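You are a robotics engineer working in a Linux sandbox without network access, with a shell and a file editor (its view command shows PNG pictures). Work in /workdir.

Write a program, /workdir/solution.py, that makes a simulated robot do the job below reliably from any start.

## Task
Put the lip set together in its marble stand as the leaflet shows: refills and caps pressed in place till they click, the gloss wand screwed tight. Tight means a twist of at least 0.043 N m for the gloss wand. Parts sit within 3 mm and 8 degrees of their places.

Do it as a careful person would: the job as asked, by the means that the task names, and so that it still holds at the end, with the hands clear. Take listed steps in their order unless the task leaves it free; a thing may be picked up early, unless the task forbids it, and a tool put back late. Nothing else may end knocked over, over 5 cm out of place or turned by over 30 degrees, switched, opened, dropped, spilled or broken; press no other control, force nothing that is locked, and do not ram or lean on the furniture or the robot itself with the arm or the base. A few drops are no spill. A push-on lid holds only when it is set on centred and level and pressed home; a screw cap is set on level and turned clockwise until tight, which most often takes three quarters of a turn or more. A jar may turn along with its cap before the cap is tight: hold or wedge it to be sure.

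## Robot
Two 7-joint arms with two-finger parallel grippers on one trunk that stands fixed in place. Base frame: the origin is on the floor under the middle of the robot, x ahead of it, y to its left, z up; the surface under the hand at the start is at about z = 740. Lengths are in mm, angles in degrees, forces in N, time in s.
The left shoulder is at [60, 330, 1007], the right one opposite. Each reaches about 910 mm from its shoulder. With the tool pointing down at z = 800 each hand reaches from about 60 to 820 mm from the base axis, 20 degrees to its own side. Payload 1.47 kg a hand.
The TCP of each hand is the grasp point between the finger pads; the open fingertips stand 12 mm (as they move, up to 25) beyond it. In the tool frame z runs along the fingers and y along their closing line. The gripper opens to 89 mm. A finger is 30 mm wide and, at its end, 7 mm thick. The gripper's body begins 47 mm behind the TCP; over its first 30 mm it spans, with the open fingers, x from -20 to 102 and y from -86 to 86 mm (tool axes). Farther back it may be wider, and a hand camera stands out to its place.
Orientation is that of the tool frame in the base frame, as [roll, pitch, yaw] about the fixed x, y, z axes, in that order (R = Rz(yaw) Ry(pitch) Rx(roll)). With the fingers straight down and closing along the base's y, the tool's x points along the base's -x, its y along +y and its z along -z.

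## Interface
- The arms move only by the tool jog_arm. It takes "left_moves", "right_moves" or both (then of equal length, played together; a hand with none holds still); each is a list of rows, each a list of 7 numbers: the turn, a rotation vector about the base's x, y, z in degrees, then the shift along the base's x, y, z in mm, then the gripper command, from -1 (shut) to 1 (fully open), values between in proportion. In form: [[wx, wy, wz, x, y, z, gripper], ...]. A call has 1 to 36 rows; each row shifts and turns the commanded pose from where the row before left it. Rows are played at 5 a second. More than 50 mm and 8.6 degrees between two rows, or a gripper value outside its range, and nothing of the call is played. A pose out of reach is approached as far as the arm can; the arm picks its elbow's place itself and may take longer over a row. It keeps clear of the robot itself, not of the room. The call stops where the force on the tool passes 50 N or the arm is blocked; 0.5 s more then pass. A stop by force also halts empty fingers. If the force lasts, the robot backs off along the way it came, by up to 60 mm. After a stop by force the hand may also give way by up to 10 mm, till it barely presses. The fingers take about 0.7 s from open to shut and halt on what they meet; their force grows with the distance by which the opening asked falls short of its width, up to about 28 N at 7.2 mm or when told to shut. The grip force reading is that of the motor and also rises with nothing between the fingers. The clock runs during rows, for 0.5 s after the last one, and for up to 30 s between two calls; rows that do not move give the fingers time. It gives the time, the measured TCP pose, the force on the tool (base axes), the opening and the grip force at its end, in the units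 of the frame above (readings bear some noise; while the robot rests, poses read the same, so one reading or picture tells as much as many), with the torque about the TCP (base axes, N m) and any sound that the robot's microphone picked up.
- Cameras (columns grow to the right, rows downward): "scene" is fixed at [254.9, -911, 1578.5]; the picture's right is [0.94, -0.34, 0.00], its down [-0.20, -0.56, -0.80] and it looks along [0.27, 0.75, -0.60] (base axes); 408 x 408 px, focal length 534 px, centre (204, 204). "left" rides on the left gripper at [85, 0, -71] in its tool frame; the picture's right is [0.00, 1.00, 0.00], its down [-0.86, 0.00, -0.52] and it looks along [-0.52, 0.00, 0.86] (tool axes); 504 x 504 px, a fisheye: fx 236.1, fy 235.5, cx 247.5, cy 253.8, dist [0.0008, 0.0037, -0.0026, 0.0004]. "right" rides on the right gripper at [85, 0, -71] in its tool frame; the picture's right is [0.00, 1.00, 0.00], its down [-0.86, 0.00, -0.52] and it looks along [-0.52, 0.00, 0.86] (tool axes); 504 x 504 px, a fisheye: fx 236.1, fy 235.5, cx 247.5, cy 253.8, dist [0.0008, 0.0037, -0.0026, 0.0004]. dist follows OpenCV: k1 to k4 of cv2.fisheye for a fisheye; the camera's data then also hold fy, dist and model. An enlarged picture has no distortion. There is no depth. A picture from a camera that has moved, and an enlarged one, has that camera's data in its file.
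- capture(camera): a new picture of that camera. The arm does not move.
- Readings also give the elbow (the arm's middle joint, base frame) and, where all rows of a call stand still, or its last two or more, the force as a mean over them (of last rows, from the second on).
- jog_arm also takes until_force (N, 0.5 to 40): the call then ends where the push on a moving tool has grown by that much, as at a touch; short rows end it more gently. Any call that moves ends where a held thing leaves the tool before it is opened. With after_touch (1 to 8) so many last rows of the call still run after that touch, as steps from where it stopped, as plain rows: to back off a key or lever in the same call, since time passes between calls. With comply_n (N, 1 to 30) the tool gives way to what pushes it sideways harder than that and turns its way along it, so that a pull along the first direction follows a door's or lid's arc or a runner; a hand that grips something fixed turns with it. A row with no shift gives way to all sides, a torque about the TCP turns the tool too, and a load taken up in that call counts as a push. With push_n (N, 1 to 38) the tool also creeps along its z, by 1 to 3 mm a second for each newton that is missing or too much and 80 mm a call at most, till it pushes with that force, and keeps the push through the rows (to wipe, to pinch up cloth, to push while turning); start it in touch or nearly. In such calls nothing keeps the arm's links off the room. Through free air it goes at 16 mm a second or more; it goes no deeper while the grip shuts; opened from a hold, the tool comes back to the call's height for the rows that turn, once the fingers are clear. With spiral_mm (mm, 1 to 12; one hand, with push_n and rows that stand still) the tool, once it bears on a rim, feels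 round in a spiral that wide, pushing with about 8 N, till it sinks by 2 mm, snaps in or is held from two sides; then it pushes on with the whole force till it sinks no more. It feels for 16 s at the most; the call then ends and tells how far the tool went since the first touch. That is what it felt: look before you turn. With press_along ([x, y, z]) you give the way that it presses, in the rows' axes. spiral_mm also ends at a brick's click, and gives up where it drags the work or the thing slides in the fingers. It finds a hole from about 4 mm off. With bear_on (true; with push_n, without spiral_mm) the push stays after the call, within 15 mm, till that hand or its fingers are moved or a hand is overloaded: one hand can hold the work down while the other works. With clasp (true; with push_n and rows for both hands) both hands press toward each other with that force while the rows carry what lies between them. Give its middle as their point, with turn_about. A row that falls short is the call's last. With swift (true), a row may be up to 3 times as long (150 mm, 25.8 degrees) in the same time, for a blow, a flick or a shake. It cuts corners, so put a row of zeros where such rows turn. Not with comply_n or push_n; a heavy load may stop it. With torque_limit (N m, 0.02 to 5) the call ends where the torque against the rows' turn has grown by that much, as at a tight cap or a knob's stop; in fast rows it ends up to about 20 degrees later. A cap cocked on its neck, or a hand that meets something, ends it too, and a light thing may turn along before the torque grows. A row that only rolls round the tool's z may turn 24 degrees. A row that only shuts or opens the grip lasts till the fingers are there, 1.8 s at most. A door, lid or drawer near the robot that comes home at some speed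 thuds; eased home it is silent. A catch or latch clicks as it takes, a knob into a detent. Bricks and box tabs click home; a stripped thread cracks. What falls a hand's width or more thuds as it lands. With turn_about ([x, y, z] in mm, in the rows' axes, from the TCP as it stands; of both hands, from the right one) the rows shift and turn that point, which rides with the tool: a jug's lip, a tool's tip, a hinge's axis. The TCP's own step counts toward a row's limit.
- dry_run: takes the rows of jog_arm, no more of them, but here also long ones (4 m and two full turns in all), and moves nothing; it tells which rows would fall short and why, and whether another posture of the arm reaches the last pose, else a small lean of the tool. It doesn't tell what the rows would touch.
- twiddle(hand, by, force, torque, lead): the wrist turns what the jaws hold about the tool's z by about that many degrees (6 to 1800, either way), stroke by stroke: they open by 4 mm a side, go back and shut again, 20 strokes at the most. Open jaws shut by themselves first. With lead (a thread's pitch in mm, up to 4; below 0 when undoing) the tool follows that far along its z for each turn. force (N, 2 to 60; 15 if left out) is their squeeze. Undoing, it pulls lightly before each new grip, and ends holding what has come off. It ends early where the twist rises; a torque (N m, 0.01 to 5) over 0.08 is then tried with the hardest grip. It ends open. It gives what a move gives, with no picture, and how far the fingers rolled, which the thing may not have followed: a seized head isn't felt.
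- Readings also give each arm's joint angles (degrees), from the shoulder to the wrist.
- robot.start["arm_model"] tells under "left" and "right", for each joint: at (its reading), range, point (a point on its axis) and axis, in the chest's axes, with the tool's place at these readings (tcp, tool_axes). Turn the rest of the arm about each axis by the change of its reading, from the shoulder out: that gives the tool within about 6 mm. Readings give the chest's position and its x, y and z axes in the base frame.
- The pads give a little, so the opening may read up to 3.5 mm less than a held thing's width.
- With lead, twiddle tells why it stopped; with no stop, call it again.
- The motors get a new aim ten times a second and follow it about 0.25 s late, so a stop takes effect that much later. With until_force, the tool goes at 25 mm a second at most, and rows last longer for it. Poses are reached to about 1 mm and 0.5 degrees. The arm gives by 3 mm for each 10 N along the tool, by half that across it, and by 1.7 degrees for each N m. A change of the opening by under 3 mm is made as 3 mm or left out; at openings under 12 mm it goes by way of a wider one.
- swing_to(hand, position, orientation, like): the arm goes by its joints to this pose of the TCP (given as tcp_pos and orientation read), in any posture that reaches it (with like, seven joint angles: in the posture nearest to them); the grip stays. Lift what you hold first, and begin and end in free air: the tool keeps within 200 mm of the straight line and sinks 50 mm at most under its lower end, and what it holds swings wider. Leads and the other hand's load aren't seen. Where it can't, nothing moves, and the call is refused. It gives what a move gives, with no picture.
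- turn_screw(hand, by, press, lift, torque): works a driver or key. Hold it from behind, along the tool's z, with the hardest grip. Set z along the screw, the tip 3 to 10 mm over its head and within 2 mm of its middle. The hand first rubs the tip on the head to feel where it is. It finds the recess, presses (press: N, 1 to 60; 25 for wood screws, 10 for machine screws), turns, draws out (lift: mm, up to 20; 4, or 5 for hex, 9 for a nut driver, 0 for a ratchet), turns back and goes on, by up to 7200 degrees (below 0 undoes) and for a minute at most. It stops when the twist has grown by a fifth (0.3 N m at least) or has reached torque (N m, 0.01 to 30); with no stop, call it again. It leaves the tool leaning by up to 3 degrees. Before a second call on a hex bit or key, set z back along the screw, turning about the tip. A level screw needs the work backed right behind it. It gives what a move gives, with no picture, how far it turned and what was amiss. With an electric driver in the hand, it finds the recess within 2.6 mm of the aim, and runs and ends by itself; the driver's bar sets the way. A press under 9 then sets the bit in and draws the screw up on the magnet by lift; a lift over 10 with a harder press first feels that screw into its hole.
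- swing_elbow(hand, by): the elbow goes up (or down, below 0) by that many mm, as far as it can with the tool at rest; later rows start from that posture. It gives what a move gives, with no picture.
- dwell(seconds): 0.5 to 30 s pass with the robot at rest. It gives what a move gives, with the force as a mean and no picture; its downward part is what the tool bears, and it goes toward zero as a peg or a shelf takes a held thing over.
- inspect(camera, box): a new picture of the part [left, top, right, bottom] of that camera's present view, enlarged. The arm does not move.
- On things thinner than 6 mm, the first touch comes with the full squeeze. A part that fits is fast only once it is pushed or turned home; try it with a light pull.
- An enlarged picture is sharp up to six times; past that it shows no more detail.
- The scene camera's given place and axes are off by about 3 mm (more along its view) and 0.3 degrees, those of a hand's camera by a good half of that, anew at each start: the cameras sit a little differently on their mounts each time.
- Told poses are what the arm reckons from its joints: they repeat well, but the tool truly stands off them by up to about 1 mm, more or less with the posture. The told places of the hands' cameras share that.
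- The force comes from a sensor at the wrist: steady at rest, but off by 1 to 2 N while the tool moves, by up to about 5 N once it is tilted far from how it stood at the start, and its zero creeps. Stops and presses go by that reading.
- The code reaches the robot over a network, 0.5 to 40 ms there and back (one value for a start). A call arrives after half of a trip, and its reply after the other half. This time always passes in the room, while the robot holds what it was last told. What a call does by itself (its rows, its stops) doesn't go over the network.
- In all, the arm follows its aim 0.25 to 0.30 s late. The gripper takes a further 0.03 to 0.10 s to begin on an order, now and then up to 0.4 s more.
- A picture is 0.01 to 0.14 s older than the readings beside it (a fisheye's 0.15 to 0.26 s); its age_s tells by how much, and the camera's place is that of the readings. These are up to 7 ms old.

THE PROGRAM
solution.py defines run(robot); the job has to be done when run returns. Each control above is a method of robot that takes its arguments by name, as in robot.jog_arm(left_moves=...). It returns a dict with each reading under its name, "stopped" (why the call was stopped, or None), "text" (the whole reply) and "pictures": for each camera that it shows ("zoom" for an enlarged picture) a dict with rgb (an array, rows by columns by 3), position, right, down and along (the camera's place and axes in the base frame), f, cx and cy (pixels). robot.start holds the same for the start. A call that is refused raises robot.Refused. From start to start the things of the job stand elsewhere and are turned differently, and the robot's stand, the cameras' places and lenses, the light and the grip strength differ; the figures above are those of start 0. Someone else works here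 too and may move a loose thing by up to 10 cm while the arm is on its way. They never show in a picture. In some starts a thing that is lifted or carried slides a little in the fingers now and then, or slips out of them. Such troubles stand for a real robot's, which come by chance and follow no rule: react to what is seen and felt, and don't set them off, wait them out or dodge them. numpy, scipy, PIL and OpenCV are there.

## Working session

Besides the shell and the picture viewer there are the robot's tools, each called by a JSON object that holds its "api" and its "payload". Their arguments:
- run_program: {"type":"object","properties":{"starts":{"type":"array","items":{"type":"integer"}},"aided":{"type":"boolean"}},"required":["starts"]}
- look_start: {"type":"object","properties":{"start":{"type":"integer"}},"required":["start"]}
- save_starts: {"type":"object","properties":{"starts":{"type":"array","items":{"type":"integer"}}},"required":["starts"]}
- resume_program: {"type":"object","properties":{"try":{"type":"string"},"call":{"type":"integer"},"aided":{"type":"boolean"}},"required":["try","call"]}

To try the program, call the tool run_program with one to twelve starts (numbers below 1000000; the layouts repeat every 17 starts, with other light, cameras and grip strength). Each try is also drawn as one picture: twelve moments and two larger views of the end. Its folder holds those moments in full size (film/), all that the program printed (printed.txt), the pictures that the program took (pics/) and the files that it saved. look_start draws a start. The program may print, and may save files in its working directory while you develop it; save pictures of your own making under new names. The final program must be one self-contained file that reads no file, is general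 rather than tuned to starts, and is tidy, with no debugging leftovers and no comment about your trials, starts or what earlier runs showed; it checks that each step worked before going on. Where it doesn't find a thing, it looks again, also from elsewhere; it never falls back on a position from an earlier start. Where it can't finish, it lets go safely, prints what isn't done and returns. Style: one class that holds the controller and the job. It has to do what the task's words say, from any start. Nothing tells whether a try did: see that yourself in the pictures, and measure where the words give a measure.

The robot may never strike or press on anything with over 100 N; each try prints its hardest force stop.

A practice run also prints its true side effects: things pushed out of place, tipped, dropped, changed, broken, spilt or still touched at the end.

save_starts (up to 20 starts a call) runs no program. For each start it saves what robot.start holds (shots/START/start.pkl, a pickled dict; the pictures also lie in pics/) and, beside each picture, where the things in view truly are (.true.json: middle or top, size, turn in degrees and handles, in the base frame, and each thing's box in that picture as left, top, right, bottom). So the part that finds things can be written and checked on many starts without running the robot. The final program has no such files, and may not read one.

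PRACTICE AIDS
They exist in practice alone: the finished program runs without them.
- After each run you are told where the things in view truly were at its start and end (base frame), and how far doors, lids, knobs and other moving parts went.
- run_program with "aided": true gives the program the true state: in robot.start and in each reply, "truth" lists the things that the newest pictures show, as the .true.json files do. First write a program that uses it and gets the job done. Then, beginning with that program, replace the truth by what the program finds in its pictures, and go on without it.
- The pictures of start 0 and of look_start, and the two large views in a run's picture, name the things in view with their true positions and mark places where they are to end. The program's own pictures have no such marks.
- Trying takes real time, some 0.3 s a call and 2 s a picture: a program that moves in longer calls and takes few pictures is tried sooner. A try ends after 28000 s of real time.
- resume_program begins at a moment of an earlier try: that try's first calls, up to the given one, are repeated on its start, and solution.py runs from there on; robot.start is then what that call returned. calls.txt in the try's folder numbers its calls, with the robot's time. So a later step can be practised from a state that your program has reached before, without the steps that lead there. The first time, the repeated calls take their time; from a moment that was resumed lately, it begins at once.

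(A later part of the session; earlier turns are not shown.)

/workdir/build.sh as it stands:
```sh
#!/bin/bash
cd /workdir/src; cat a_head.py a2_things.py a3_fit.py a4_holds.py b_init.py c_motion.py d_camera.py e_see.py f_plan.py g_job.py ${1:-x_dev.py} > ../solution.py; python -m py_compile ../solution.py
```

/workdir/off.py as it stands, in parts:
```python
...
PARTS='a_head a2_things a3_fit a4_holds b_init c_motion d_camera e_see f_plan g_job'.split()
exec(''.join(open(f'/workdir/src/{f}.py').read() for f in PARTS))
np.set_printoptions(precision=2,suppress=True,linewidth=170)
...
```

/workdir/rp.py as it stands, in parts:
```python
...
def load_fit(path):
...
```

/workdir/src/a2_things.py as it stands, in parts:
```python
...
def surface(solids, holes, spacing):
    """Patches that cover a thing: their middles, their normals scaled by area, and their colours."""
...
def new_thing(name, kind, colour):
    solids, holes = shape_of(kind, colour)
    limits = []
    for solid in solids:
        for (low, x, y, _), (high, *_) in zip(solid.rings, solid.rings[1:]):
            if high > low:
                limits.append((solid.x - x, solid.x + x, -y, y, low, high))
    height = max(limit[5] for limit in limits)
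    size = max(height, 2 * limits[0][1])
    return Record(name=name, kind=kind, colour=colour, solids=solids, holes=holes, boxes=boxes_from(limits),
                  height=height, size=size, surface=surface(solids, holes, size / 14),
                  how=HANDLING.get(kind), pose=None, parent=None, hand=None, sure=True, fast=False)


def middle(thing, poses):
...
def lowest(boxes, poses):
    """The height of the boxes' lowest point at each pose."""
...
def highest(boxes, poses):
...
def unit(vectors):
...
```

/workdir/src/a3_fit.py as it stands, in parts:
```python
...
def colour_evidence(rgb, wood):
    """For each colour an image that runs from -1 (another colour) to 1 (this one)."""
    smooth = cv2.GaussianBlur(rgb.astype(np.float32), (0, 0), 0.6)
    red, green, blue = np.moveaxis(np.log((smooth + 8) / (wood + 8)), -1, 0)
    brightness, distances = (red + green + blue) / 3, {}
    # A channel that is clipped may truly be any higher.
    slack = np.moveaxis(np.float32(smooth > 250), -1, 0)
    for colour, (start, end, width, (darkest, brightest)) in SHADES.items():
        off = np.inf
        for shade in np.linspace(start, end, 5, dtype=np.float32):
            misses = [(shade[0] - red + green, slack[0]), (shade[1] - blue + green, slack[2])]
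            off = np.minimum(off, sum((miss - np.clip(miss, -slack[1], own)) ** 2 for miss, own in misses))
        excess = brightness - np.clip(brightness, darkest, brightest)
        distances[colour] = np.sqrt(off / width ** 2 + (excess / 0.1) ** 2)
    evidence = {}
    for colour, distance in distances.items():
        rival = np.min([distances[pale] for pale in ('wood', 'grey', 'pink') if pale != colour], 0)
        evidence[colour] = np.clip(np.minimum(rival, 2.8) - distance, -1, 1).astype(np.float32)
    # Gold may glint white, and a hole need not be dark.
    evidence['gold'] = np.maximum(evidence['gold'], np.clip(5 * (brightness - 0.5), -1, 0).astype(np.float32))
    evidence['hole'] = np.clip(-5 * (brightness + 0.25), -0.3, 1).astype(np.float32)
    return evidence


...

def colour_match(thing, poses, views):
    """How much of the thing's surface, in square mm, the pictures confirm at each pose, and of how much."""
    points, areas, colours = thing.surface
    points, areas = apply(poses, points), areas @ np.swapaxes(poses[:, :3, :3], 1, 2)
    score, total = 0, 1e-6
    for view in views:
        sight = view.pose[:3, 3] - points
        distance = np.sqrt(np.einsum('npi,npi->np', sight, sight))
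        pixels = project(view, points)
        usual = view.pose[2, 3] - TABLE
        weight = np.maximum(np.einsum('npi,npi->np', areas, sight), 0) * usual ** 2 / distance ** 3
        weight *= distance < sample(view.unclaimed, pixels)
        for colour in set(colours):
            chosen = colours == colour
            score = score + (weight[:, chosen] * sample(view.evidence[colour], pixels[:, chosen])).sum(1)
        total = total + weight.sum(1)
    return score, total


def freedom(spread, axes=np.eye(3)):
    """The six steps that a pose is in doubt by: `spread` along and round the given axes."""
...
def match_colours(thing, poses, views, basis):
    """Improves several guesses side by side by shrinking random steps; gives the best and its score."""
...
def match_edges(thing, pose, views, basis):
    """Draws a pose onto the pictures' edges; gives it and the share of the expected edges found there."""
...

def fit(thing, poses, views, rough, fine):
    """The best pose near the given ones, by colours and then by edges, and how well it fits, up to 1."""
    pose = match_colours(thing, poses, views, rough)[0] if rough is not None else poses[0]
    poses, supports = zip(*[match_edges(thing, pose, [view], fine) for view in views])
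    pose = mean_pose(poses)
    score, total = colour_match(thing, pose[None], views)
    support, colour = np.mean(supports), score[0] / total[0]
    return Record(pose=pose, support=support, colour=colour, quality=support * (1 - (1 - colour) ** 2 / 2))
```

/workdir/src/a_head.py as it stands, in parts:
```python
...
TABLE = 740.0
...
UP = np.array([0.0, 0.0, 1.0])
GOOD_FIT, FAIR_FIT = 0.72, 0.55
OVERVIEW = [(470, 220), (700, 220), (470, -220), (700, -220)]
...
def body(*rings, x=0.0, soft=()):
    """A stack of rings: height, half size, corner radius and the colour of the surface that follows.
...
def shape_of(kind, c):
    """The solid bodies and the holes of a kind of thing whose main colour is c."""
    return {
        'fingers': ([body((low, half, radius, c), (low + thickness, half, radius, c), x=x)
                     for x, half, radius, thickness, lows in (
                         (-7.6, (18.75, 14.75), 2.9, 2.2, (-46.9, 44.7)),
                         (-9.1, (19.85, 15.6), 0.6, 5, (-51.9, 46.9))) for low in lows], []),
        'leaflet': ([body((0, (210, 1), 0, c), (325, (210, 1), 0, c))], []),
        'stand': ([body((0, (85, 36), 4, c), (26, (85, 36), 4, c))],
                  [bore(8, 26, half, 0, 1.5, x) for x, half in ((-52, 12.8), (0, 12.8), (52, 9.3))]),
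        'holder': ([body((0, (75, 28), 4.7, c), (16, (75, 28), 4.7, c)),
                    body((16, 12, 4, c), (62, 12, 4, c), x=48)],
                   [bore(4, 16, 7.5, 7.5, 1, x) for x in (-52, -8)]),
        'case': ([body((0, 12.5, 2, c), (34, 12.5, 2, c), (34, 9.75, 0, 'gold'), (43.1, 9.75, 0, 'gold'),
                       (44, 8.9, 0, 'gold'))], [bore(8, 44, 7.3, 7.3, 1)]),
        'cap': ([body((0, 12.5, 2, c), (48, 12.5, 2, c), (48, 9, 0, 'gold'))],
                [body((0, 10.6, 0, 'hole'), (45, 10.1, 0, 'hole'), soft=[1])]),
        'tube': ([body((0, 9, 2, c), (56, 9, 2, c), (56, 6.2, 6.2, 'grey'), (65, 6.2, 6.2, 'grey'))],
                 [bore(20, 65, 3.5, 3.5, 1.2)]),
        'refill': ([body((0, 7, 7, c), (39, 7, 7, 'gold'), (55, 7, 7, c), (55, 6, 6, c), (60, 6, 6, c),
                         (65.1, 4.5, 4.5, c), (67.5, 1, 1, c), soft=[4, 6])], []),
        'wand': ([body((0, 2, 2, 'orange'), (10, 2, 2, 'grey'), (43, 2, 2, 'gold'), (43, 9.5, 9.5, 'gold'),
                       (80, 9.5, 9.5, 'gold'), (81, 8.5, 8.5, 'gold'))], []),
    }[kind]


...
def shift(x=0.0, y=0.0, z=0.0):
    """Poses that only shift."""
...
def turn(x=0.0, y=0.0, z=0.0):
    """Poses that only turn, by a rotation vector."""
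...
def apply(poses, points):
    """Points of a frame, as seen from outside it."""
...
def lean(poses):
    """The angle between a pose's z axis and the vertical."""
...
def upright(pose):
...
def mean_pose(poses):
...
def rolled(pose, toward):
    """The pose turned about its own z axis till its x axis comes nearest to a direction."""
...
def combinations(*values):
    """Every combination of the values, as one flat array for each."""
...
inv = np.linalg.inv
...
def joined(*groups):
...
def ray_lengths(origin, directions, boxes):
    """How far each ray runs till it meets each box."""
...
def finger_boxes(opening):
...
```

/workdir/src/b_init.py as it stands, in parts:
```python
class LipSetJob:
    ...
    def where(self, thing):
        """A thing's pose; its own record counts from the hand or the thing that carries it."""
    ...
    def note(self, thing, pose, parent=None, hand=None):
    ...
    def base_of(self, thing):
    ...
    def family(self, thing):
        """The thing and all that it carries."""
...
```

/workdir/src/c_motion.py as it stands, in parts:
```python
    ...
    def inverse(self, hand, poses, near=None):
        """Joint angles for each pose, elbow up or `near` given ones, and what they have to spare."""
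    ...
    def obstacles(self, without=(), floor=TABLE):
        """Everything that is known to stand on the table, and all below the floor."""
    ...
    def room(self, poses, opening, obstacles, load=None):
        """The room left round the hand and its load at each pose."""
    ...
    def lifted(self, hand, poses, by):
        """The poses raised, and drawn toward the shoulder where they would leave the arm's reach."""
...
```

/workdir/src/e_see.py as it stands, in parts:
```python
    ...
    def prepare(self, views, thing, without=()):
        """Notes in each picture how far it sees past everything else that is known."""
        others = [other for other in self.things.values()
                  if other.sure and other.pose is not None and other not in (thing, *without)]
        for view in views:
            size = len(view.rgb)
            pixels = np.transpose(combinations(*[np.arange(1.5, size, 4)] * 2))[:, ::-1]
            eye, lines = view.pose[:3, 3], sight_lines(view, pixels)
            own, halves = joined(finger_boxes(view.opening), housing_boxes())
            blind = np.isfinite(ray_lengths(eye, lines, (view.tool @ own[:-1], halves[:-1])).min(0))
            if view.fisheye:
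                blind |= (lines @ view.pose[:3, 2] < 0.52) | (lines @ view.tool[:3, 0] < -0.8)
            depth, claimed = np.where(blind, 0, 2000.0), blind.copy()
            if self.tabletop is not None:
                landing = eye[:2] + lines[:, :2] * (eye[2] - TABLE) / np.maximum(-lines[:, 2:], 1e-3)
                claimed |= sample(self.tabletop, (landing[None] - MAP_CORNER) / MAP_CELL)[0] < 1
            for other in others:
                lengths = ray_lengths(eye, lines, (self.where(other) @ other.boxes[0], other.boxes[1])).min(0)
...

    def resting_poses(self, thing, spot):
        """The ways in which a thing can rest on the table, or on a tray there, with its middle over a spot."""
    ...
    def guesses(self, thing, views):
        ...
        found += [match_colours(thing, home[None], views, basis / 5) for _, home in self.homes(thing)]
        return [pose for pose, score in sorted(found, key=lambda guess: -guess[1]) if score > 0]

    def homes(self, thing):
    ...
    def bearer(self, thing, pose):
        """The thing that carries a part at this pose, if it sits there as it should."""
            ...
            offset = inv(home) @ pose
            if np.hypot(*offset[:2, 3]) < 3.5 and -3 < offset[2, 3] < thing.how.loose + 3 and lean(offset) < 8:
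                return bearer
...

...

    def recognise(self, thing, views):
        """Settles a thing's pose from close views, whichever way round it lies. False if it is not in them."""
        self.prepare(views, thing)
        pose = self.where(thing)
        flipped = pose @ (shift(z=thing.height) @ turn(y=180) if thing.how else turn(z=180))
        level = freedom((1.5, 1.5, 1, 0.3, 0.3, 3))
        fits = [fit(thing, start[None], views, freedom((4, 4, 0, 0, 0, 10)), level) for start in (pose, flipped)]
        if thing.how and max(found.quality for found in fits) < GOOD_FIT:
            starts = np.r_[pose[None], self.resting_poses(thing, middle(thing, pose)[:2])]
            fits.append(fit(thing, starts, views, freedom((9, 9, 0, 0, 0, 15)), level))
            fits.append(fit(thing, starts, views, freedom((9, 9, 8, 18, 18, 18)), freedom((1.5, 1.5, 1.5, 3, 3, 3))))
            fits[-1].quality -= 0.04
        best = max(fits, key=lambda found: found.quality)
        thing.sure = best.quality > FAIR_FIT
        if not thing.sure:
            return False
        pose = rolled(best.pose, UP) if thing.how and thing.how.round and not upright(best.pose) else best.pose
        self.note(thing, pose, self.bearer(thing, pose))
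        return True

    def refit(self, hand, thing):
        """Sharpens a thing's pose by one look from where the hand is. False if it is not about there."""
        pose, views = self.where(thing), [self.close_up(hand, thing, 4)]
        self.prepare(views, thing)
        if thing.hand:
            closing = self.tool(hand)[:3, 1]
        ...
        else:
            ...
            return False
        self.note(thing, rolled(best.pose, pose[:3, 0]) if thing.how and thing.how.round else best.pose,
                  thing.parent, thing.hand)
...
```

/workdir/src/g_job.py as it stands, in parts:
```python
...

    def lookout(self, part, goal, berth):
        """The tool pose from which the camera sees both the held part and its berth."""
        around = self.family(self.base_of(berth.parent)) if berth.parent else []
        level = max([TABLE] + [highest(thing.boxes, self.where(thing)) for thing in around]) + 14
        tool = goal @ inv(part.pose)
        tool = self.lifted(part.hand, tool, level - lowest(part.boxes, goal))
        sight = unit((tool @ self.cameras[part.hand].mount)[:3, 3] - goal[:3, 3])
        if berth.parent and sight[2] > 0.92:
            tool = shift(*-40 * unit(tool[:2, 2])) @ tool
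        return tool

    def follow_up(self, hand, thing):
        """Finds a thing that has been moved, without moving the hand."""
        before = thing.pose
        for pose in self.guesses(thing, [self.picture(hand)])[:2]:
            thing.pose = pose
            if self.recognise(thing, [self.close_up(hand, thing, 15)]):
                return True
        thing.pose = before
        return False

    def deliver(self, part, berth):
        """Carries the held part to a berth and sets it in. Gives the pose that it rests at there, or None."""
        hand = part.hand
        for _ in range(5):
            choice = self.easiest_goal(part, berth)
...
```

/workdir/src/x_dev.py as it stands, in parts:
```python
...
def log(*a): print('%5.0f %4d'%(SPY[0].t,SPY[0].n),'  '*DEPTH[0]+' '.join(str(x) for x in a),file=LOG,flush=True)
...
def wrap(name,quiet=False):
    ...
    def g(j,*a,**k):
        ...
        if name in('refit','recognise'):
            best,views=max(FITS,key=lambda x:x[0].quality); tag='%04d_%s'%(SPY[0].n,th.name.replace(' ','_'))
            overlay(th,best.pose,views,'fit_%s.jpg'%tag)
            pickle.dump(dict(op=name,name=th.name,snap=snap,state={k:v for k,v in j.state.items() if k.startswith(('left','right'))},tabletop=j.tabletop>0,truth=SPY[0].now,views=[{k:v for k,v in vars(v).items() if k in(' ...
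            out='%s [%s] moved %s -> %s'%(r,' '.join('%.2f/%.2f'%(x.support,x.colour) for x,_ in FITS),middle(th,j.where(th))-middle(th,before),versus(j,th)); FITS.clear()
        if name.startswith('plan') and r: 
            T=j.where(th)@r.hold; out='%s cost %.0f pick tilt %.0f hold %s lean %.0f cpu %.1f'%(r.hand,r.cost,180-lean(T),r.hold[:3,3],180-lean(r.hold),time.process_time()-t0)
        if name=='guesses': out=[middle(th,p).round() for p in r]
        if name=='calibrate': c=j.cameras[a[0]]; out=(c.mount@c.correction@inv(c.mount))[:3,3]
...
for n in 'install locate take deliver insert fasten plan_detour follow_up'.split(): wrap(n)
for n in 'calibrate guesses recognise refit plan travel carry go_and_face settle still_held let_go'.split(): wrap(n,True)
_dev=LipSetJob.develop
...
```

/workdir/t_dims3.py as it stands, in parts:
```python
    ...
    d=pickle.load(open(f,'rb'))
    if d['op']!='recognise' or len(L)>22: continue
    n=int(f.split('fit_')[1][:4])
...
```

View /workdir/pics/m1.png

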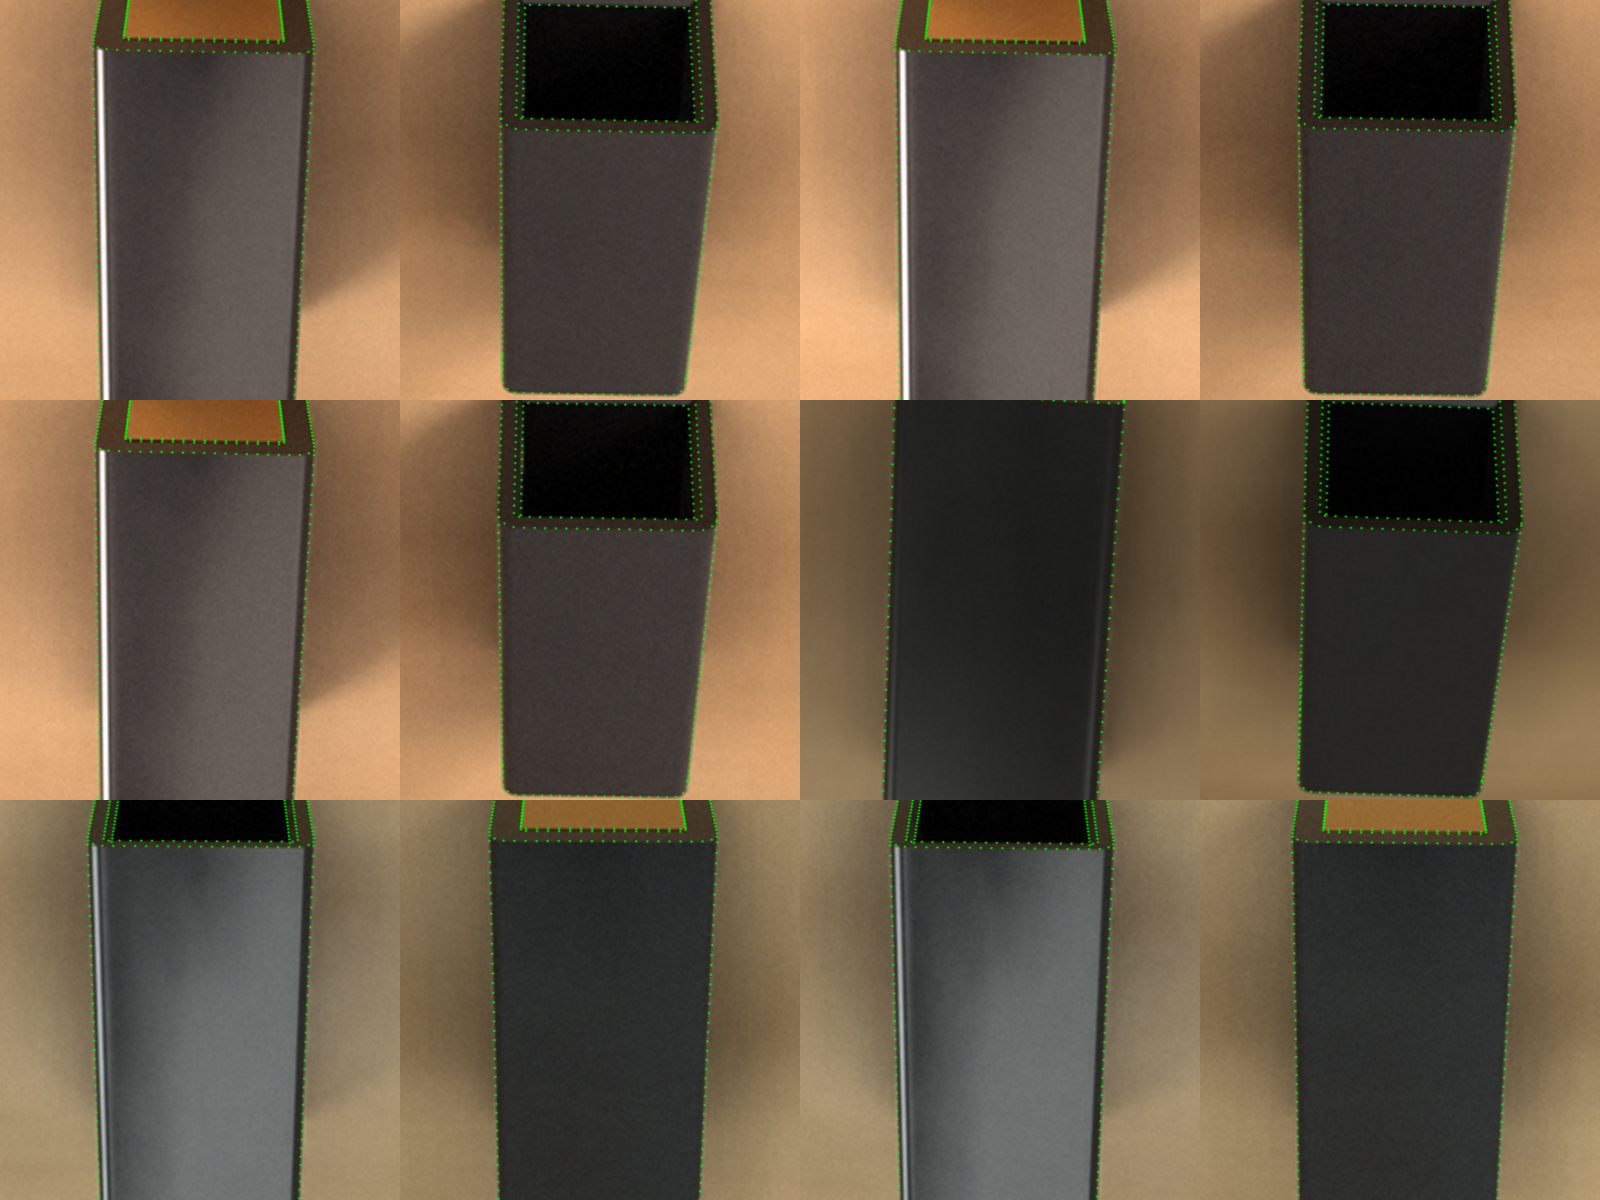

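```bash
cd /workdir; cat > ed.py <<'EOF'
def sub(f,a,b,n=1):
    p='/workdir/src/'+f+'.py'; s=open(p).read()
    assert s.count(a)>=1,(f,a[:60]); assert n!=1 or s.count(a)==1,('many',f,a[:60])
    open(p,'w').write(s.replace(a,b))
def method(f,name,text):
    """replace a whole method or function"""
    import re
    p='/workdir/src/'+f+'.py'; s=open(p).read()
    m=re.search(r'^( *)def '+name+r'\(.*?(?=\n\n+\1(?:def |# )|\n*\Z)',s,re.S|re.M); assert m,(f,name)
    open(p,'w').write(s[:m.start()]+text.strip('\n')+s[m.end():])
EOF
python - <<'EOF'
from ed import *
sub('a_head',"GOOD_FIT, FAIR_FIT = 0.72, 0.55","GOOD_FIT, FAIR_FIT = 0.8, 0.62")
sub('a_head',"""(48, 9, 0, 'gold'))],
                [body((0, 10.6, 0, 'hole'), (45, 10.1, 0, 'hole'), soft=[1])]),""","""(48, 9.1, 0, 'gold'))],
                [body((0, 10.75, 0, 'hole'), (1, 10, 0, 'hole'), (45, 10, 0, 'hole'), soft=[2])]),""")
sub('a2_things',"sure=True, fast=False)","sure=True, examined=False, fast=False)")
sub('a3_fit',"""    # Gold may glint white, and a hole need not be dark.
""","""    # Gold may glint white, black may mirror grey, and a hole need not be dark.
    evidence['black'] = np.maximum(evidence['black'], np.minimum(evidence['grey'], 0))
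""")
sub('a3_fit',"def colour_match(thing, poses, views):","def colour_match(thing, poses, views, only=None):")
sub('a3_fit',"""    points, areas, colours = thing.surface
""","""    points, areas, colours = (column[thing.surface[2] == only] if only else column for column in thing.surface)
""")
method('a3_fit','fit','''
def fit(thing, poses, views, rough, fine):
    """The best pose near the given ones, by colours and then by edges, and how well it fits, up to about 1."""
    pose = match_colours(thing, poses, views, rough)[0] if rough is not None else poses[0]
    poses, supports = zip(*[match_edges(thing, pose, [view], fine) for view in views])
    pose = mean_pose(poses)
    # The pale trays show fewer of their edges than the parts do.
    support = np.mean(supports) / (0.83 if thing.colour == 'grey' else 1)
    colour = np.divide(*colour_match(thing, pose[None], views))[0]
    gold = np.divide(*colour_match(thing, pose[None], views, 'gold'))[0] if 'gold' in thing.surface[2] else 0
    quality = support * (1 - ((1 - colour) / 1.6) ** 3)
    return Record(pose=pose, support=support, colour=colour, gold=gold, quality=quality, rank=quality + 0.15 * gold)
''')
sub('e_see',"            if self.tabletop is not None:","            if view.fisheye and self.tabletop is not None:")
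sub('e_see',"if np.hypot(*offset[:2, 3]) < 3.5 and","if np.hypot(*offset[:2, 3]) < 7 and")
sub('e_see',"""        return [pose for pose, score in sorted(found, key=lambda guess: -guess[1]) if score > 0]
""","""        poses = [pose for pose, score in sorted(found, key=lambda guess: -guess[1]) if score > 0]
        if thing.examined and not thing.how:
            return [pose @ turn(z=180 * (pose[:3, 0] @ thing.pose[:3, 0] < 0)) for pose in poses]
        return poses
""")
method('e_see','recognise','''
    def recognise(self, thing, views):
        """Settles a thing's pose from close views, whichever way round it lies. False if it is not in them."""
        self.prepare(views, thing)
        pose = self.where(thing)
        starts = [pose]
        if thing.how:
            starts.append(pose @ shift(z=thing.height) @ turn(y=180))
        elif not thing.examined:
            starts.append(pose @ turn(z=180))
        level = freedom((1.5, 1.5, 1, 0.3, 0.3, 3))
        fits = [fit(thing, start[None], views, freedom((4, 4, 0, 0, 0, 10)), level) for start in starts]
        if thing.how and max(found.quality for found in fits) < GOOD_FIT:
            starts = np.r_[pose[None], self.resting_poses(thing, middle(thing, pose)[:2])]
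            fits.append(fit(thing, starts, views, freedom((9, 9, 0, 0, 0, 15)), level))
            fits.append(fit(thing, starts, views, freedom((9, 9, 8, 18, 18, 18)), freedom((1.5, 1.5, 1.5, 3, 3, 3))))
            fits[-1].rank -= 0.05
        best = max(fits, key=lambda found: found.rank)
        thing.sure = best.quality > FAIR_FIT
        if thing.sure:
            pose = rolled(best.pose, UP) if thing.how and thing.how.round and not upright(best.pose) else best.pose
            self.note(thing, pose, self.bearer(thing, pose))
            thing.examined = True
        return thing.sure
''')
sub('e_see',"""        self.note(thing, rolled(best.pose, pose[:3, 0])""","""        if thing.parent:
            base = self.base_of(thing)
            base.pose = shift(*(middle(thing, best.pose) - middle(thing, pose))[:2]) @ base.pose
        self.note(thing, rolled(best.pose, pose[:3, 0])""")
method('g_job','lookout','''
    def lookout(self, part, goal, berth):
        """The tool pose near a berth from which the camera sees most of it past the held part."""
        hand, how = part.hand, part.how
        around = self.family(self.base_of(berth.parent)) if berth.parent else []
        level = max([TABLE] + [highest(thing.boxes, self.where(thing)) for thing in around]) + 14
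        tool = self.lifted(hand, goal @ inv(part.pose), level - lowest(part.boxes, goal))
        if berth.parent is None:
            return tool
        steps, rim = np.arange(-60, 61, 20), np.array([-1, 0, 1]) * (how.width / 2 + 4)
        offsets = np.array(combinations(steps, steps, (0, 25)))
        tools = shift(*offsets) @ tool
        points = apply(goal, np.transpose(combinations(rim, rim, how.entry - np.array([0, 10, 20]))))
        screens = self.obstacles(without=around[:1] + self.family(berth.parent), floor=TABLE - 99)
        poses, halves = joined(finger_boxes(how.width), (part.pose @ part.boxes[0], part.boxes[1]))
        costs = 0.3 * np.linalg.norm(offsets, axis=0)
        for number, eye in enumerate(tools @ self.cameras[hand].mount):
            sights, boxes = points - eye[:3, 3], joined(screens, (tools[number] @ poses, halves))
            hidden = ray_lengths(eye[:3, 3], unit(sights), boxes).min(0) < np.linalg.norm(sights, axis=1)
            aside = (unit(sights) @ eye[:3, 2] < 0.65) | (unit(sights) @ tool[:3, 0] < -0.75)
            costs[number] += 100 * np.mean(hidden | aside) + 100 * max(unit(sights)[:, 2].mean() ** 2 - 0.8, 0)
        costs += 500 * (self.room(tools, how.width, self.obstacles(), part) < 12)
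        costs += 200 * (self.inverse(hand, tools)[1] < 0)
        return tools[costs.argmin()]
''')
sub('x_dev',"""'%.2f/%.2f'%(x.support,x.colour)""","""'%.2f/%.2f/%.1f'%(x.support,x.colour,x.gold)""")
sub('x_dev',"key=lambda x:x[0].quality); tag","key=lambda x:x[0].rank); tag")
sub('x_dev',"        if name=='guesses':","""        if name=='insert' and th.hand: out='%s off goal (tool axes) %s base %s'%(r,((j.where(th)[:3,3]-a[1][:3,3])@j.tool(th.hand)[:3,:3]),j.where(th)[:3,3]-a[1][:3,3])
        if name=='lookout': out='offset %s tilt %.0f cam %s cpu %.1f'%((r@th.pose)[:3,3]-a[1][:3,3],180-lean(r),'up' if r[2,0]>0 else 'down',time.process_time()-t0)
        if name=='guesses':""")
sub('x_dev',"still_held let_go'","still_held let_go lookout'")
EOF
./build.sh; python - <<'EOF'
from rp import *
for f in sorted(glob.glob('runs/020_start[145]/fit_0[23]*cap.pkl')):
    j,th,V,d=load_fit(f)
    if d['op']!='recognise': continue
    P=j.where(th); lv=freedom((1.5, 1.5, 1, 0.3, 0.3, 3))
    R=[fit(th,s[None],V,freedom((4,4,0,0,0,10)),lv) for s in (P,P@shift(z=48)@turn(y=180))]
    print(f[5:],['%.2f/%.2f/%.2f rank %.2f'%(r.support,r.colour,r.gold,r.rank) for r in R])
EOF
```

```text
020_start1/fit_0295_black_cap.pkl ['0.96/0.86/0.70 rank 1.07', '0.73/0.73/-1.00 rank 0.58']
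020_start1/fit_0343_black_cap.pkl ['0.95/0.75/0.72 rank 1.05', '0.79/0.62/-1.00 rank 0.63']
020_start1/fit_0391_black_cap.pkl ['0.96/0.84/0.71 rank 1.06', '0.79/0.72/-1.00 rank 0.64']
020_start4/fit_0285_black_cap.pkl ['0.91/0.82/0.73 rank 1.02', '0.74/0.78/-1.00 rank 0.58']
020_start4/fit_0312_black_cap.pkl ['0.00/-0.96/-1.00 rank -0.15', '0.00/-0.96/-1.00 rank -0.15']
020_start4/fit_0324_black_cap.pkl ['0.24/0.59/-0.92 rank 0.10', '0.31/0.69/-0.97 rank 0.16']
020_start4/fit_0339_black_cap.pkl ['0.74/0.60/-1.00 rank 0.58', '0.93/0.70/1.00 rank 1.07']
020_start4/fit_0383_black_cap.pkl ['0.90/0.68/0.70 rank 1.00', '0.61/0.38/0.00 rank 0.57']
020_start4/fit_0390_pink_cap.pkl ['0.69/0.86/-1.00 rank 0.54', '0.93/0.91/1.00 rank 1.08']
020_start5/fit_0280_black_cap.pkl ['0.88/0.93/0.82 rank 1.00', '0.78/0.87/-1.00 rank 0.63']
020_start5/fit_0316_black_cap.pkl ['0.92/0.76/1.00 rank 1.06', '0.73/0.63/-1.00 rank 0.57']
020_start5/fit_0366_black_cap.pkl ['0.96/0.45/0.90 rank 1.06', '0.73/0.33/-1.00 rank 0.53']
020_start5/fit_0379_black_cap.pkl ['0.72/0.63/-1.00 rank 0.56', '0.93/0.77/1.00 rank 1.07']
```

```bash
cd /workdir; python - <<'EOF'
from ed import *
sub('a3_fit',"""if 'gold' in thing.surface[2] else 0
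    quality = support * (1 - ((1 - colour) / 1.6) ** 3)
    return Record(pose=pose, support=support, colour=colour, gold=gold, quality=quality, rank=quality + 0.15 * gold)""",
"""if 'gold' in thing.surface[2] else 0.5
    quality = support * (1 - ((1 - colour) / 1.6) ** 3) + 0.12 * (gold - 0.5)
    return Record(pose=pose, support=support, colour=colour, gold=gold, quality=quality)""")
sub('e_see',"fits[-1].rank -= 0.05","fits[-1].quality -= 0.05")
sub('e_see',"found: found.rank)","found: found.quality)")
sub('x_dev',"x[0].rank","x[0].quality")
EOF
./build.sh; cat > brief.py <<'EOF'
import sys,re,glob
# compact digest of a run's logs: only what is out of the ordinary
for d in sorted(glob.glob('/workdir/runs/%s_start*'%sys.argv[1]),key=lambda x:int(x.split('start')[1])):
    L=open(d+'/log.txt').read().splitlines(); out=[]; cur=None
    for l in L:
        n=l.split()[1] if len(l.split())>1 else ''
        m=re.search(r' install (.*?)  \{',l)
        if m: out.append('\n  '+m.group(1)+':'); continue
        if re.search(r'\bplan ',l): m=re.search(r'(left|right) cost (\d+) pick tilt (\d+).*lean (\d+)',l); out.append('P%s%s/%s/%s'%(m.group(1)[0],*m.groups()[1:]) if m else 'noplan') if 'detour' not in l and len(l)-len(l[11:].lstrip())<=14 else 0
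        elif '} plan_detour' in l: out.append('DETOUR' if 'cost' in l else 'NO-DETOUR')
        elif re.search(r'(refit|recognise) .* False',l): out.append('%s!@%s'%(' '.join(l.split()[2:5]).replace(' False','').replace(' left','').replace(' right',''),n))
        elif 'spiral_mm' in l: out.append('spiral')
        elif '} insert' in l: m=re.search(r'(True|False) off goal \(tool axes\) (\[.*?\])',l); out.append('ins%s%s'%('' if 'True' in l else '!@'+n,re.sub(r'\s+',' ',m.group(2)) if m else ''))
        elif 'left the tool' in l: out.append('SLIP@'+n)
        elif re.search(r'\} (take|fasten|locate|install|follow_up).* False',l): out.append('%s!@%s'%(l.split()[3],n))
        elif re.search(r'(travel|carry|go_and_face|settle) .*(False|None)',l): out.append('%s!@%s'%(l.split()[2],n))
        elif 'REFUSED' in l or 'DRY' in l or 'Error' in l: out.append(l.strip()[:90])
        elif "'heard'" in l: out.append(re.search(r"'heard': '(.*?)'",l).group(1)+('/'+re.search(r"'push_n': (\d+)",l).group(1) if 'push_n' in l else ''))
        elif 'END' in l: out.append('\n  '+l.strip())
    print(d.split('/')[-1],' '.join(out)[:int(sys.argv[2]) if len(sys.argv)>2 else 2500])
EOF
```

```text
(no output)
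```

{"api": "run_program", "payload": {"starts": [1,2,3,4,5,7], "aided": true}}

```text
start 1: the program ran to its end; ended at 728 s after 515 calls; force stops 0; side effects: none; picture: runs/021_start1/film.png
truly, at the start (base frame, mm): marble lipstick stand middle [436.0, -58.0, 753.0], turned 131.0 degrees; lipstick case middle [669.0, 357.0, 762.0], turned -45.0 degrees; lipstick case middle [583.0, 255.0, 762.0], turned 95.0 degrees; lip gloss tube middle [595.0, -5.0, 772.0], turned 93.0 degrees; lipstick refill middle [681.0, -241.0, 778.0], turned -117.0 degrees; square lipstick cap middle [652.0, 176.0, 752.0], turned 179.0 degrees; lipstick refill middle [701.0, -202.0, 778.0], turned -117.0 degrees; square lipstick cap middle [591.0, 364.0, 752.0], turned 91.0 degrees; gloss wand middle [656.0, -291.0, 799.0], turned -117.0 degrees; refill holder middle [678.0, -249.0, 771.0], turned -117.0 degrees
truly, at the end (base frame, mm): marble lipstick stand middle [435.0, -60.0, 753.0], turned 132.0 degrees; lipstick case middle [469.0, -100.0, 770.0], turned -138.0 degrees; lipstick case middle [435.0, -60.0, 770.0], turned 43.0 degrees; lip gloss tube middle [400.0, -22.0, 780.0], turned 42.0 degrees; lipstick refill middle [469.0, -100.0, 790.0], turned -117.0 degrees; square lipstick cap middle [652.0, 176.0, 752.0], turned 179.0 degrees; lipstick refill middle [700.0, -202.0, 778.0], turned -117.0 degrees; square lipstick cap middle [591.0, 364.0, 752.0], turned 91.0 degrees; gloss wand middle [655.0, -291.0, 799.0], turned -116.0 degrees
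Not done: red refill, plum refill, black cap, pink cap, wand

start 2: the program ran to its end; ended at 1466 s after 1045 calls; force stops 0; side effects: none; picture: runs/021_start2/film.png
truly, at the start (base frame, mm): marble lipstick stand middle [736.0, -222.0, 753.0], turned -83.0 degrees; lipstick case middle [502.0, -103.0, 762.0], turned -104.0 degrees; lipstick case middle [575.0, 63.0, 762.0], turned 14.0 degrees; lip gloss tube middle [562.0, 137.0, 772.0], turned 63.0 degrees; lipstick refill middle [518.0, -259.0, 778.0], turned -54.0 degrees; square lipstick cap middle [701.0, -36.0, 752.0], turned 177.0 degrees; lipstick refill middle [492.0, -224.0, 778.0], turned -54.0 degrees; square lipstick cap middle [568.0, -61.0, 752.0], turned -145.0 degrees; gloss wand middle [551.0, -304.0, 799.0], turned -54.0 degrees; refill holder middle [523.0, -266.0, 771.0], turned -54.0 degrees
truly, at the end (base frame, mm): marble lipstick stand middle [737.0, -222.0, 753.0], turned -83.0 degrees; lipstick case middle [731.0, -170.0, 770.0], turned -83.0 degrees; lipstick case middle [737.0, -222.0, 770.0], turned 7.0 degrees; lip gloss tube middle [743.0, -274.0, 780.0], turned 7.0 degrees; square lipstick cap middle [731.0, -170.0, 806.0], turned -173.0 degrees; lipstick refill middle [737.0, -222.0, 790.0], turned -6.0 degrees; square lipstick cap middle [737.0, -222.0, 806.0], turned -83.0 degrees; gloss wand middle [743.0, -274.0, 806.0], turned -18.0 degrees; refill holder middle [521.0, -267.0, 771.0], turned -53.0 degrees
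Not done: wand

start 3: the program ran to its end; ended at 758 s after 494 calls; force stops 0; side effects: none; picture: runs/021_start3/film.png
truly, at the start (base frame, mm): marble lipstick stand middle [639.0, 45.0, 753.0], turned 158.0 degrees; lipstick case middle [543.0, 254.0, 762.0], turned -39.0 degrees; lipstick case middle [455.0, 13.0, 762.0], turned -100.0 degrees; lip gloss tube middle [658.0, -284.0, 772.0], turned 48.0 degrees; lipstick refill middle [514.0, -249.0, 778.0], turned -128.0 degrees; square lipstick cap middle [759.0, 155.0, 752.0], turned -27.0 degrees; lipstick refill middle [541.0, -214.0, 778.0], turned -128.0 degrees; square lipstick cap middle [583.0, 163.0, 752.0], turned -89.0 degrees; gloss wand middle [480.0, -293.0, 799.0], turned -128.0 degrees; refill holder middle [510.0, -255.0, 771.0], turned -128.0 degrees
truly, at the end (base frame, mm): marble lipstick stand middle [640.0, 45.0, 753.0], turned 158.0 degrees; lipstick case middle [688.0, 26.0, 770.0], turned -22.0 degrees; lipstick case middle [640.0, 45.0, 770.0], turned -112.0 degrees; lip gloss tube middle [591.0, 65.0, 780.0], turned 69.0 degrees; lipstick refill middle [688.0, 26.0, 790.0], turned -143.0 degrees; square lipstick cap middle [688.0, 26.0, 806.0], turned 158.0 degrees; lipstick refill middle [640.0, 45.0, 790.0], turned -172.0 degrees; square lipstick cap middle [640.0, 45.0, 806.0], turned 158.0 degrees; gloss wand middle [591.0, 65.0, 802.0], turned 150.0 degrees; refill holder middle [509.0, -255.0, 771.0], turned -127.0 degrees

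start 4: the program ran to its end; ended at 894 s after 610 calls; force stops 0; side effects: none; picture: runs/021_start4/film.png
truly, at the start (base frame, mm): marble lipstick stand middle [384.0, 65.0, 753.0], turned 25.0 degrees; lipstick case middle [485.0, 192.0, 762.0], turned -89.0 degrees; lipstick case middle [783.0, 398.0, 762.0], turned -76.0 degrees; lip gloss tube middle [676.0, 274.0, 772.0], turned -90.0 degrees; lipstick refill middle [643.0, -36.0, 778.0], turned -62.0 degrees; square lipstick cap middle [620.0, 317.0, 752.0], turned 130.0 degrees; lipstick refill middle [622.0, 3.0, 778.0], turned -62.0 degrees; square lipstick cap middle [497.0, 338.0, 752.0], turned 55.0 degrees; gloss wand middle [669.0, -85.0, 799.0], turned -62.0 degrees; refill holder middle [646.0, -43.0, 771.0], turned -62.0 degrees
truly, at the end (base frame, mm): marble lipstick stand middle [381.0, 64.0, 753.0], turned 25.0 degrees; lipstick case middle [335.0, 41.0, 770.0], turned -155.0 degrees; lipstick case middle [382.0, 64.0, 770.0], turned -155.0 degrees; lip gloss tube middle [428.0, 86.0, 780.0], turned -153.0 degrees; lipstick refill middle [335.0, 41.0, 790.0], turned 16.0 degrees; square lipstick cap middle [335.0, 41.0, 806.0], turned -65.0 degrees; lipstick refill middle [382.0, 64.0, 790.0], turned -35.0 degrees; square lipstick cap middle [382.0, 64.0, 806.0], turned 25.0 degrees; gloss wand middle [428.0, 86.0, 802.0], turned 74.0 degrees

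start 5: the program ran to its end; ended at 840 s after 575 calls; force stops 0; side effects: none; picture: runs/021_start5/film.png
truly, at the start (base frame, mm): marble lipstick stand middle [570.0, 62.0, 753.0], turned 41.0 degrees; lipstick case middle [504.0, -110.0, 762.0], turned -75.0 degrees; lipstick case middle [574.0, 283.0, 762.0], turned 100.0 degrees; lip gloss tube middle [445.0, -233.0, 772.0], turned 48.0 degrees; lipstick refill middle [684.0, -216.0, 778.0], turned -109.0 degrees; square lipstick cap middle [755.0, 159.0, 752.0], turned -149.0 degrees; lipstick refill middle [698.0, -175.0, 778.0], turned -109.0 degrees; square lipstick cap middle [655.0, 262.0, 752.0], turned 136.0 degrees; gloss wand middle [666.0, -269.0, 799.0], turned -109.0 degrees; refill holder middle [682.0, -224.0, 771.0], turned -109.0 degrees
truly, at the end (base frame, mm): marble lipstick stand middle [569.0, 61.0, 753.0], turned 41.0 degrees; lipstick case middle [530.0, 27.0, 770.0], turned -49.0 degrees; lipstick case middle [569.0, 61.0, 770.0], turned 41.0 degrees; lip gloss tube middle [608.0, 95.0, 780.0], turned 40.0 degrees; square lipstick cap middle [530.0, 27.0, 806.0], turned -48.0 degrees; square lipstick cap middle [569.0, 61.0, 806.0], turned 131.0 degrees; gloss wand middle [608.0, 95.0, 802.0], turned 121.0 degrees

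start 7: the program ran to its end; ended at 761 s after 502 calls; force stops 0; side effects: none; picture: runs/021_start7/film.png
truly, at the start (base frame, mm): marble lipstick stand middle [490.0, 29.0, 753.0], turned -46.0 degrees; lipstick case middle [617.0, 165.0, 762.0], turned -164.0 degrees; lipstick case middle [599.0, 277.0, 762.0], turned 12.0 degrees; lip gloss tube middle [679.0, -128.0, 772.0], turned 24.0 degrees; lipstick refill middle [588.0, -258.0, 778.0], turned -113.0 degrees; square lipstick cap middle [665.0, 19.0, 752.0], turned 176.0 degrees; lipstick refill middle [605.0, -217.0, 778.0], turned -113.0 degrees; square lipstick cap middle [694.0, 254.0, 752.0], turned -174.0 degrees; gloss wand middle [567.0, -310.0, 799.0], turned -113.0 degrees; refill holder middle [585.0, -265.0, 771.0], turned -113.0 degrees
truly, at the end (base frame, mm): marble lipstick stand middle [490.0, 29.0, 753.0], turned -46.0 degrees; lipstick case middle [454.0, 66.0, 770.0], turned 134.0 degrees; lipstick case middle [490.0, 29.0, 770.0], turned -46.0 degrees; lip gloss tube middle [526.0, -8.0, 780.0], turned 46.0 degrees; square lipstick cap middle [454.0, 66.0, 806.0], turned 44.0 degrees; square lipstick cap middle [490.0, 29.0, 806.0], turned 44.0 degrees; gloss wand middle [526.0, -8.0, 802.0], turned 83.0 degrees
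```

```bash
cd /workdir; python brief.py 021 1500
```

```text
021_start1 
  black case: Pl18/0/0 ins[-0.4 -0.4 -0.1] 
  pink case: Pl17/0/0 refit pink case!@90 take!@91 Pl18/0/0 spiral ins[-3. -0.5 -0. ] 
  tube: recognise tube!@149 Pl4/0/0 ins[ 0.2 -0.1 0.7] 
  red refill: Pr12/0/0 ins[-1.1 0.2 -0.9] snap/17 Pr12/9/0 refit red refill!@261 take!@261 Pr12/5/0 fasten!@284 Pr11/0/0 fasten!@316 Pr11/0/0 fasten!@347 Pl11/0/0 refit red refill!@365 take!@365 Pl11/0/0 refit red refill!@380 take!@380 Pl11/0/0 refit red refill!@398 take!@399 Pl11/0/0 refit red refill!@418 take!@419 Pl11/0/0 fasten!@449 Pl11/0/0 fasten!@479 Pl11/0/0 fasten!@511 install!@513 
  728  515 END real 390 wait 310 cpu 61 pics 117
021_start2 
  black case: Pr21/0/0 refit black case!@41 take!@42 recognise black case!@51 recognise black case!@63 recognise black case!@69 recognise black case!@75 recognise black case!@95 recognise black case!@101 Pr21/0/0 refit black case!@125 ins[ 0.4 -2.2 -0.6] 
  pink case: Pr18/0/0 SLIP@170 carry!@170 Pr18/0/0 ins[-0.2 -0.5 0.3] 
  tube: recognise tube!@230 Pr11/0/0 ins[-0. -0.4 0.9] 
  red refill: Pr17/0/0 refit red refill!@310 spiral ins[ 2.2 -2. -0.2] snap/17 
  plum refill: Pr16/0/0 refit plum refill!@364 ins[ 0.8 -1.1 -1.1] snap/17 
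  black cap: noplan DETOUR ins[ 0.4 -0.6 -0.9] Pr23/30/60 refit black cap!@452 spiral ins!@462[ 8.9 -2. -3.3] refit black cap!@468 spiral ins!@478[10.1 -1.9 -2.6] refit black cap!@484 spiral ins[ 2.9 -2.5 0.5] snap/14 
  pink cap: noplan DETOUR ins[ 1.6 -0. 0.1] Pr11/15/15 SLIP@567 carry!@567 Pr40/45/45 ins!@599[-34.6 -0.4 -21.1] ins!@612[ 2.1 1.1 -4.2] ins[-1.1 0.8 -2.1] noplan DETOUR ins[ 0.4 -0.3 -0.4] Pr8/0/0 ins[-0.5 -0.7 -0.8] snap/14 
  wand: Pr8/15/15 ins[-1.6 0.2 -4. ] fasten!@748 Pr7/15/15 fasten!@773 Pr7/15/15 fasten!@800 Pr7/15/15 fasten!@827 Pr7/15/15 fasten!@854 Pr7/15/15 fasten!@881 Pr7/15/15 fasten!@908 Pr7/15/15 fasten!@933 Pr7/15/15 fasten!@960 Pr7/15/15 fasten!@987 Pr7/15/15 fasten!@1014 Pr7/15/15 fasten!@1041 install!@1043 
  1466 1045 END real 732 wait 603 cpu 105 pics 219
021_start3 
  black case: Pl25/0/0 refit black case!@42 take!@43 recognise black case!@52 recognise black case!@64 recognise black case!@70 recognise black case!@76 recognise black case!@96 Pl24/0/0 ins[ 0.3 -0.5 0.5] 
  pink case: Pl17/0/0 ins[ 0.2 -0. 0.1] 
  tube: Pr4/0/0 ins[ 0. -0.2 0.5] 
  red refill: Pr22/15/15 ins[ 0.6 0.8 -2.4] snap/17 
  plum refill: Pr19/0/0 ins[ 0.2 0.2 -2.5] snap/17 
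  black cap: Pl25/30/60 ins[ 1.9 -0.3 -0.7] snap/14 
  pink cap: Pl23/30/60 ins[ 1.6 0.1 -0.3] snap/14 
  wand: Pr4/0/0 ins[-0.3 0.3 -4.3] 
  758  494 END real 397 wait 313 cpu 60 pics 116
021_start4 
  black case: recognise black case!@34 Pl17/0/0 ins[0.3 0.1 0.4] 
  pink case: Pl31/15/15 SLIP@110 carry!@110 Pl17/0/0 ins[ 0.3 -0.3 -0. ] 
  tube: Pl4/0/0 spiral ins[0.1 2.8 0.6] 
  red refill: Pr15/0/0 spiral ins[-0.1 2.1 -1.7] snap/14 
  plum refill: Pr12/0/0 ins[-1.1 0. -0.2] snap/17 
  black cap: Pl29/30/60 SLIP@338 carry!@338 recognise black cap!@347 Pl25/30/60 spiral ins[-1.5 -0.6 1.8] 
  pink cap: Pl23/30/60 ins[-1. 0.4 -0.6] snap/10 
  wand: Pr6/0/0 refit tube!@486 refit tube!@498 refit tube!@510 refit tube!@522 refit tube!@534 ins[0.6 0.7 0.1] Pr3/0/0 ins[-0.5 0.1 -4.5] 
  894  610 END real 477 wait 388 cpu 66 pics 140
021_start5 
  black case: Pr17/0/0 refit black case!@50 spiral ins[-0.8 4.5 0.2] 
  pink case: Pl17/0/0 ins[ 0.5 -0.5 -0.1] 
  tube: Pl7/0/0 ins[-0.2 -0.1 0.1] 
  red refill: Pr12/0/0 ins[-0.5 0.4 0. ] snap/17 
  plum refill: Pr12/0/0 spiral ins[-0.2 0.7 -2. ] snap/17 
  black cap: noplan DETOUR ins[ 0.4 0. -0.4] Pr22/15/75 refit black case!@336 recognise stand!@340 recognise stand!@342 follow_up!@342 ins[-0.3 0.8 0.3] Pr19/15/75 ins[ 1.6 0.5 -0.2] snap/10 
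  pink cap: noplan DETOUR ins[ 1. 0. -0.8] Pl23/30/60 ins[-0.7 -0.2 -0.5] snap/10 
  wand: Pr8/15/15 ins[-2. 0.3 -4.5] fasten!@531 Pl5/0/0 
  840  575 END real 435 wait 353 cpu 60 pics 122
021_start7 
  black case: Pl18/0/0 ins[-0.3 0.1 -0.4] 
  pink case: Pl17/0/0 ins[0. 0.5 0. ] 
  tube: Pr4/0/0 ins[-0. -0.5 1. ] 
  red refill: Pr12/0/0 ins[ 0.1 -0.4 -1.8] snap/17 
  plum refill: Pr12/0/0 refit plum refill!@250 spiral ins[-1. -0.3 -1.5] snap/17 
  black cap: noplan DETOUR ins[ 0.5 0.2 -0.4] Pl22/15/75 ins[ 0.6 -0.8 -0.5] snap/10 
  pink cap: noplan DETOUR ins[ 0.1 -0.7 -0.7] Pl24/30/60 ins[-1.3 0.3 -0.6] snap/14 
  wand: Pr3/0/0 ins[-0.7 0. -3.9] 
  761  502 END real 392 wait 314 cpu 53 pics 106
```

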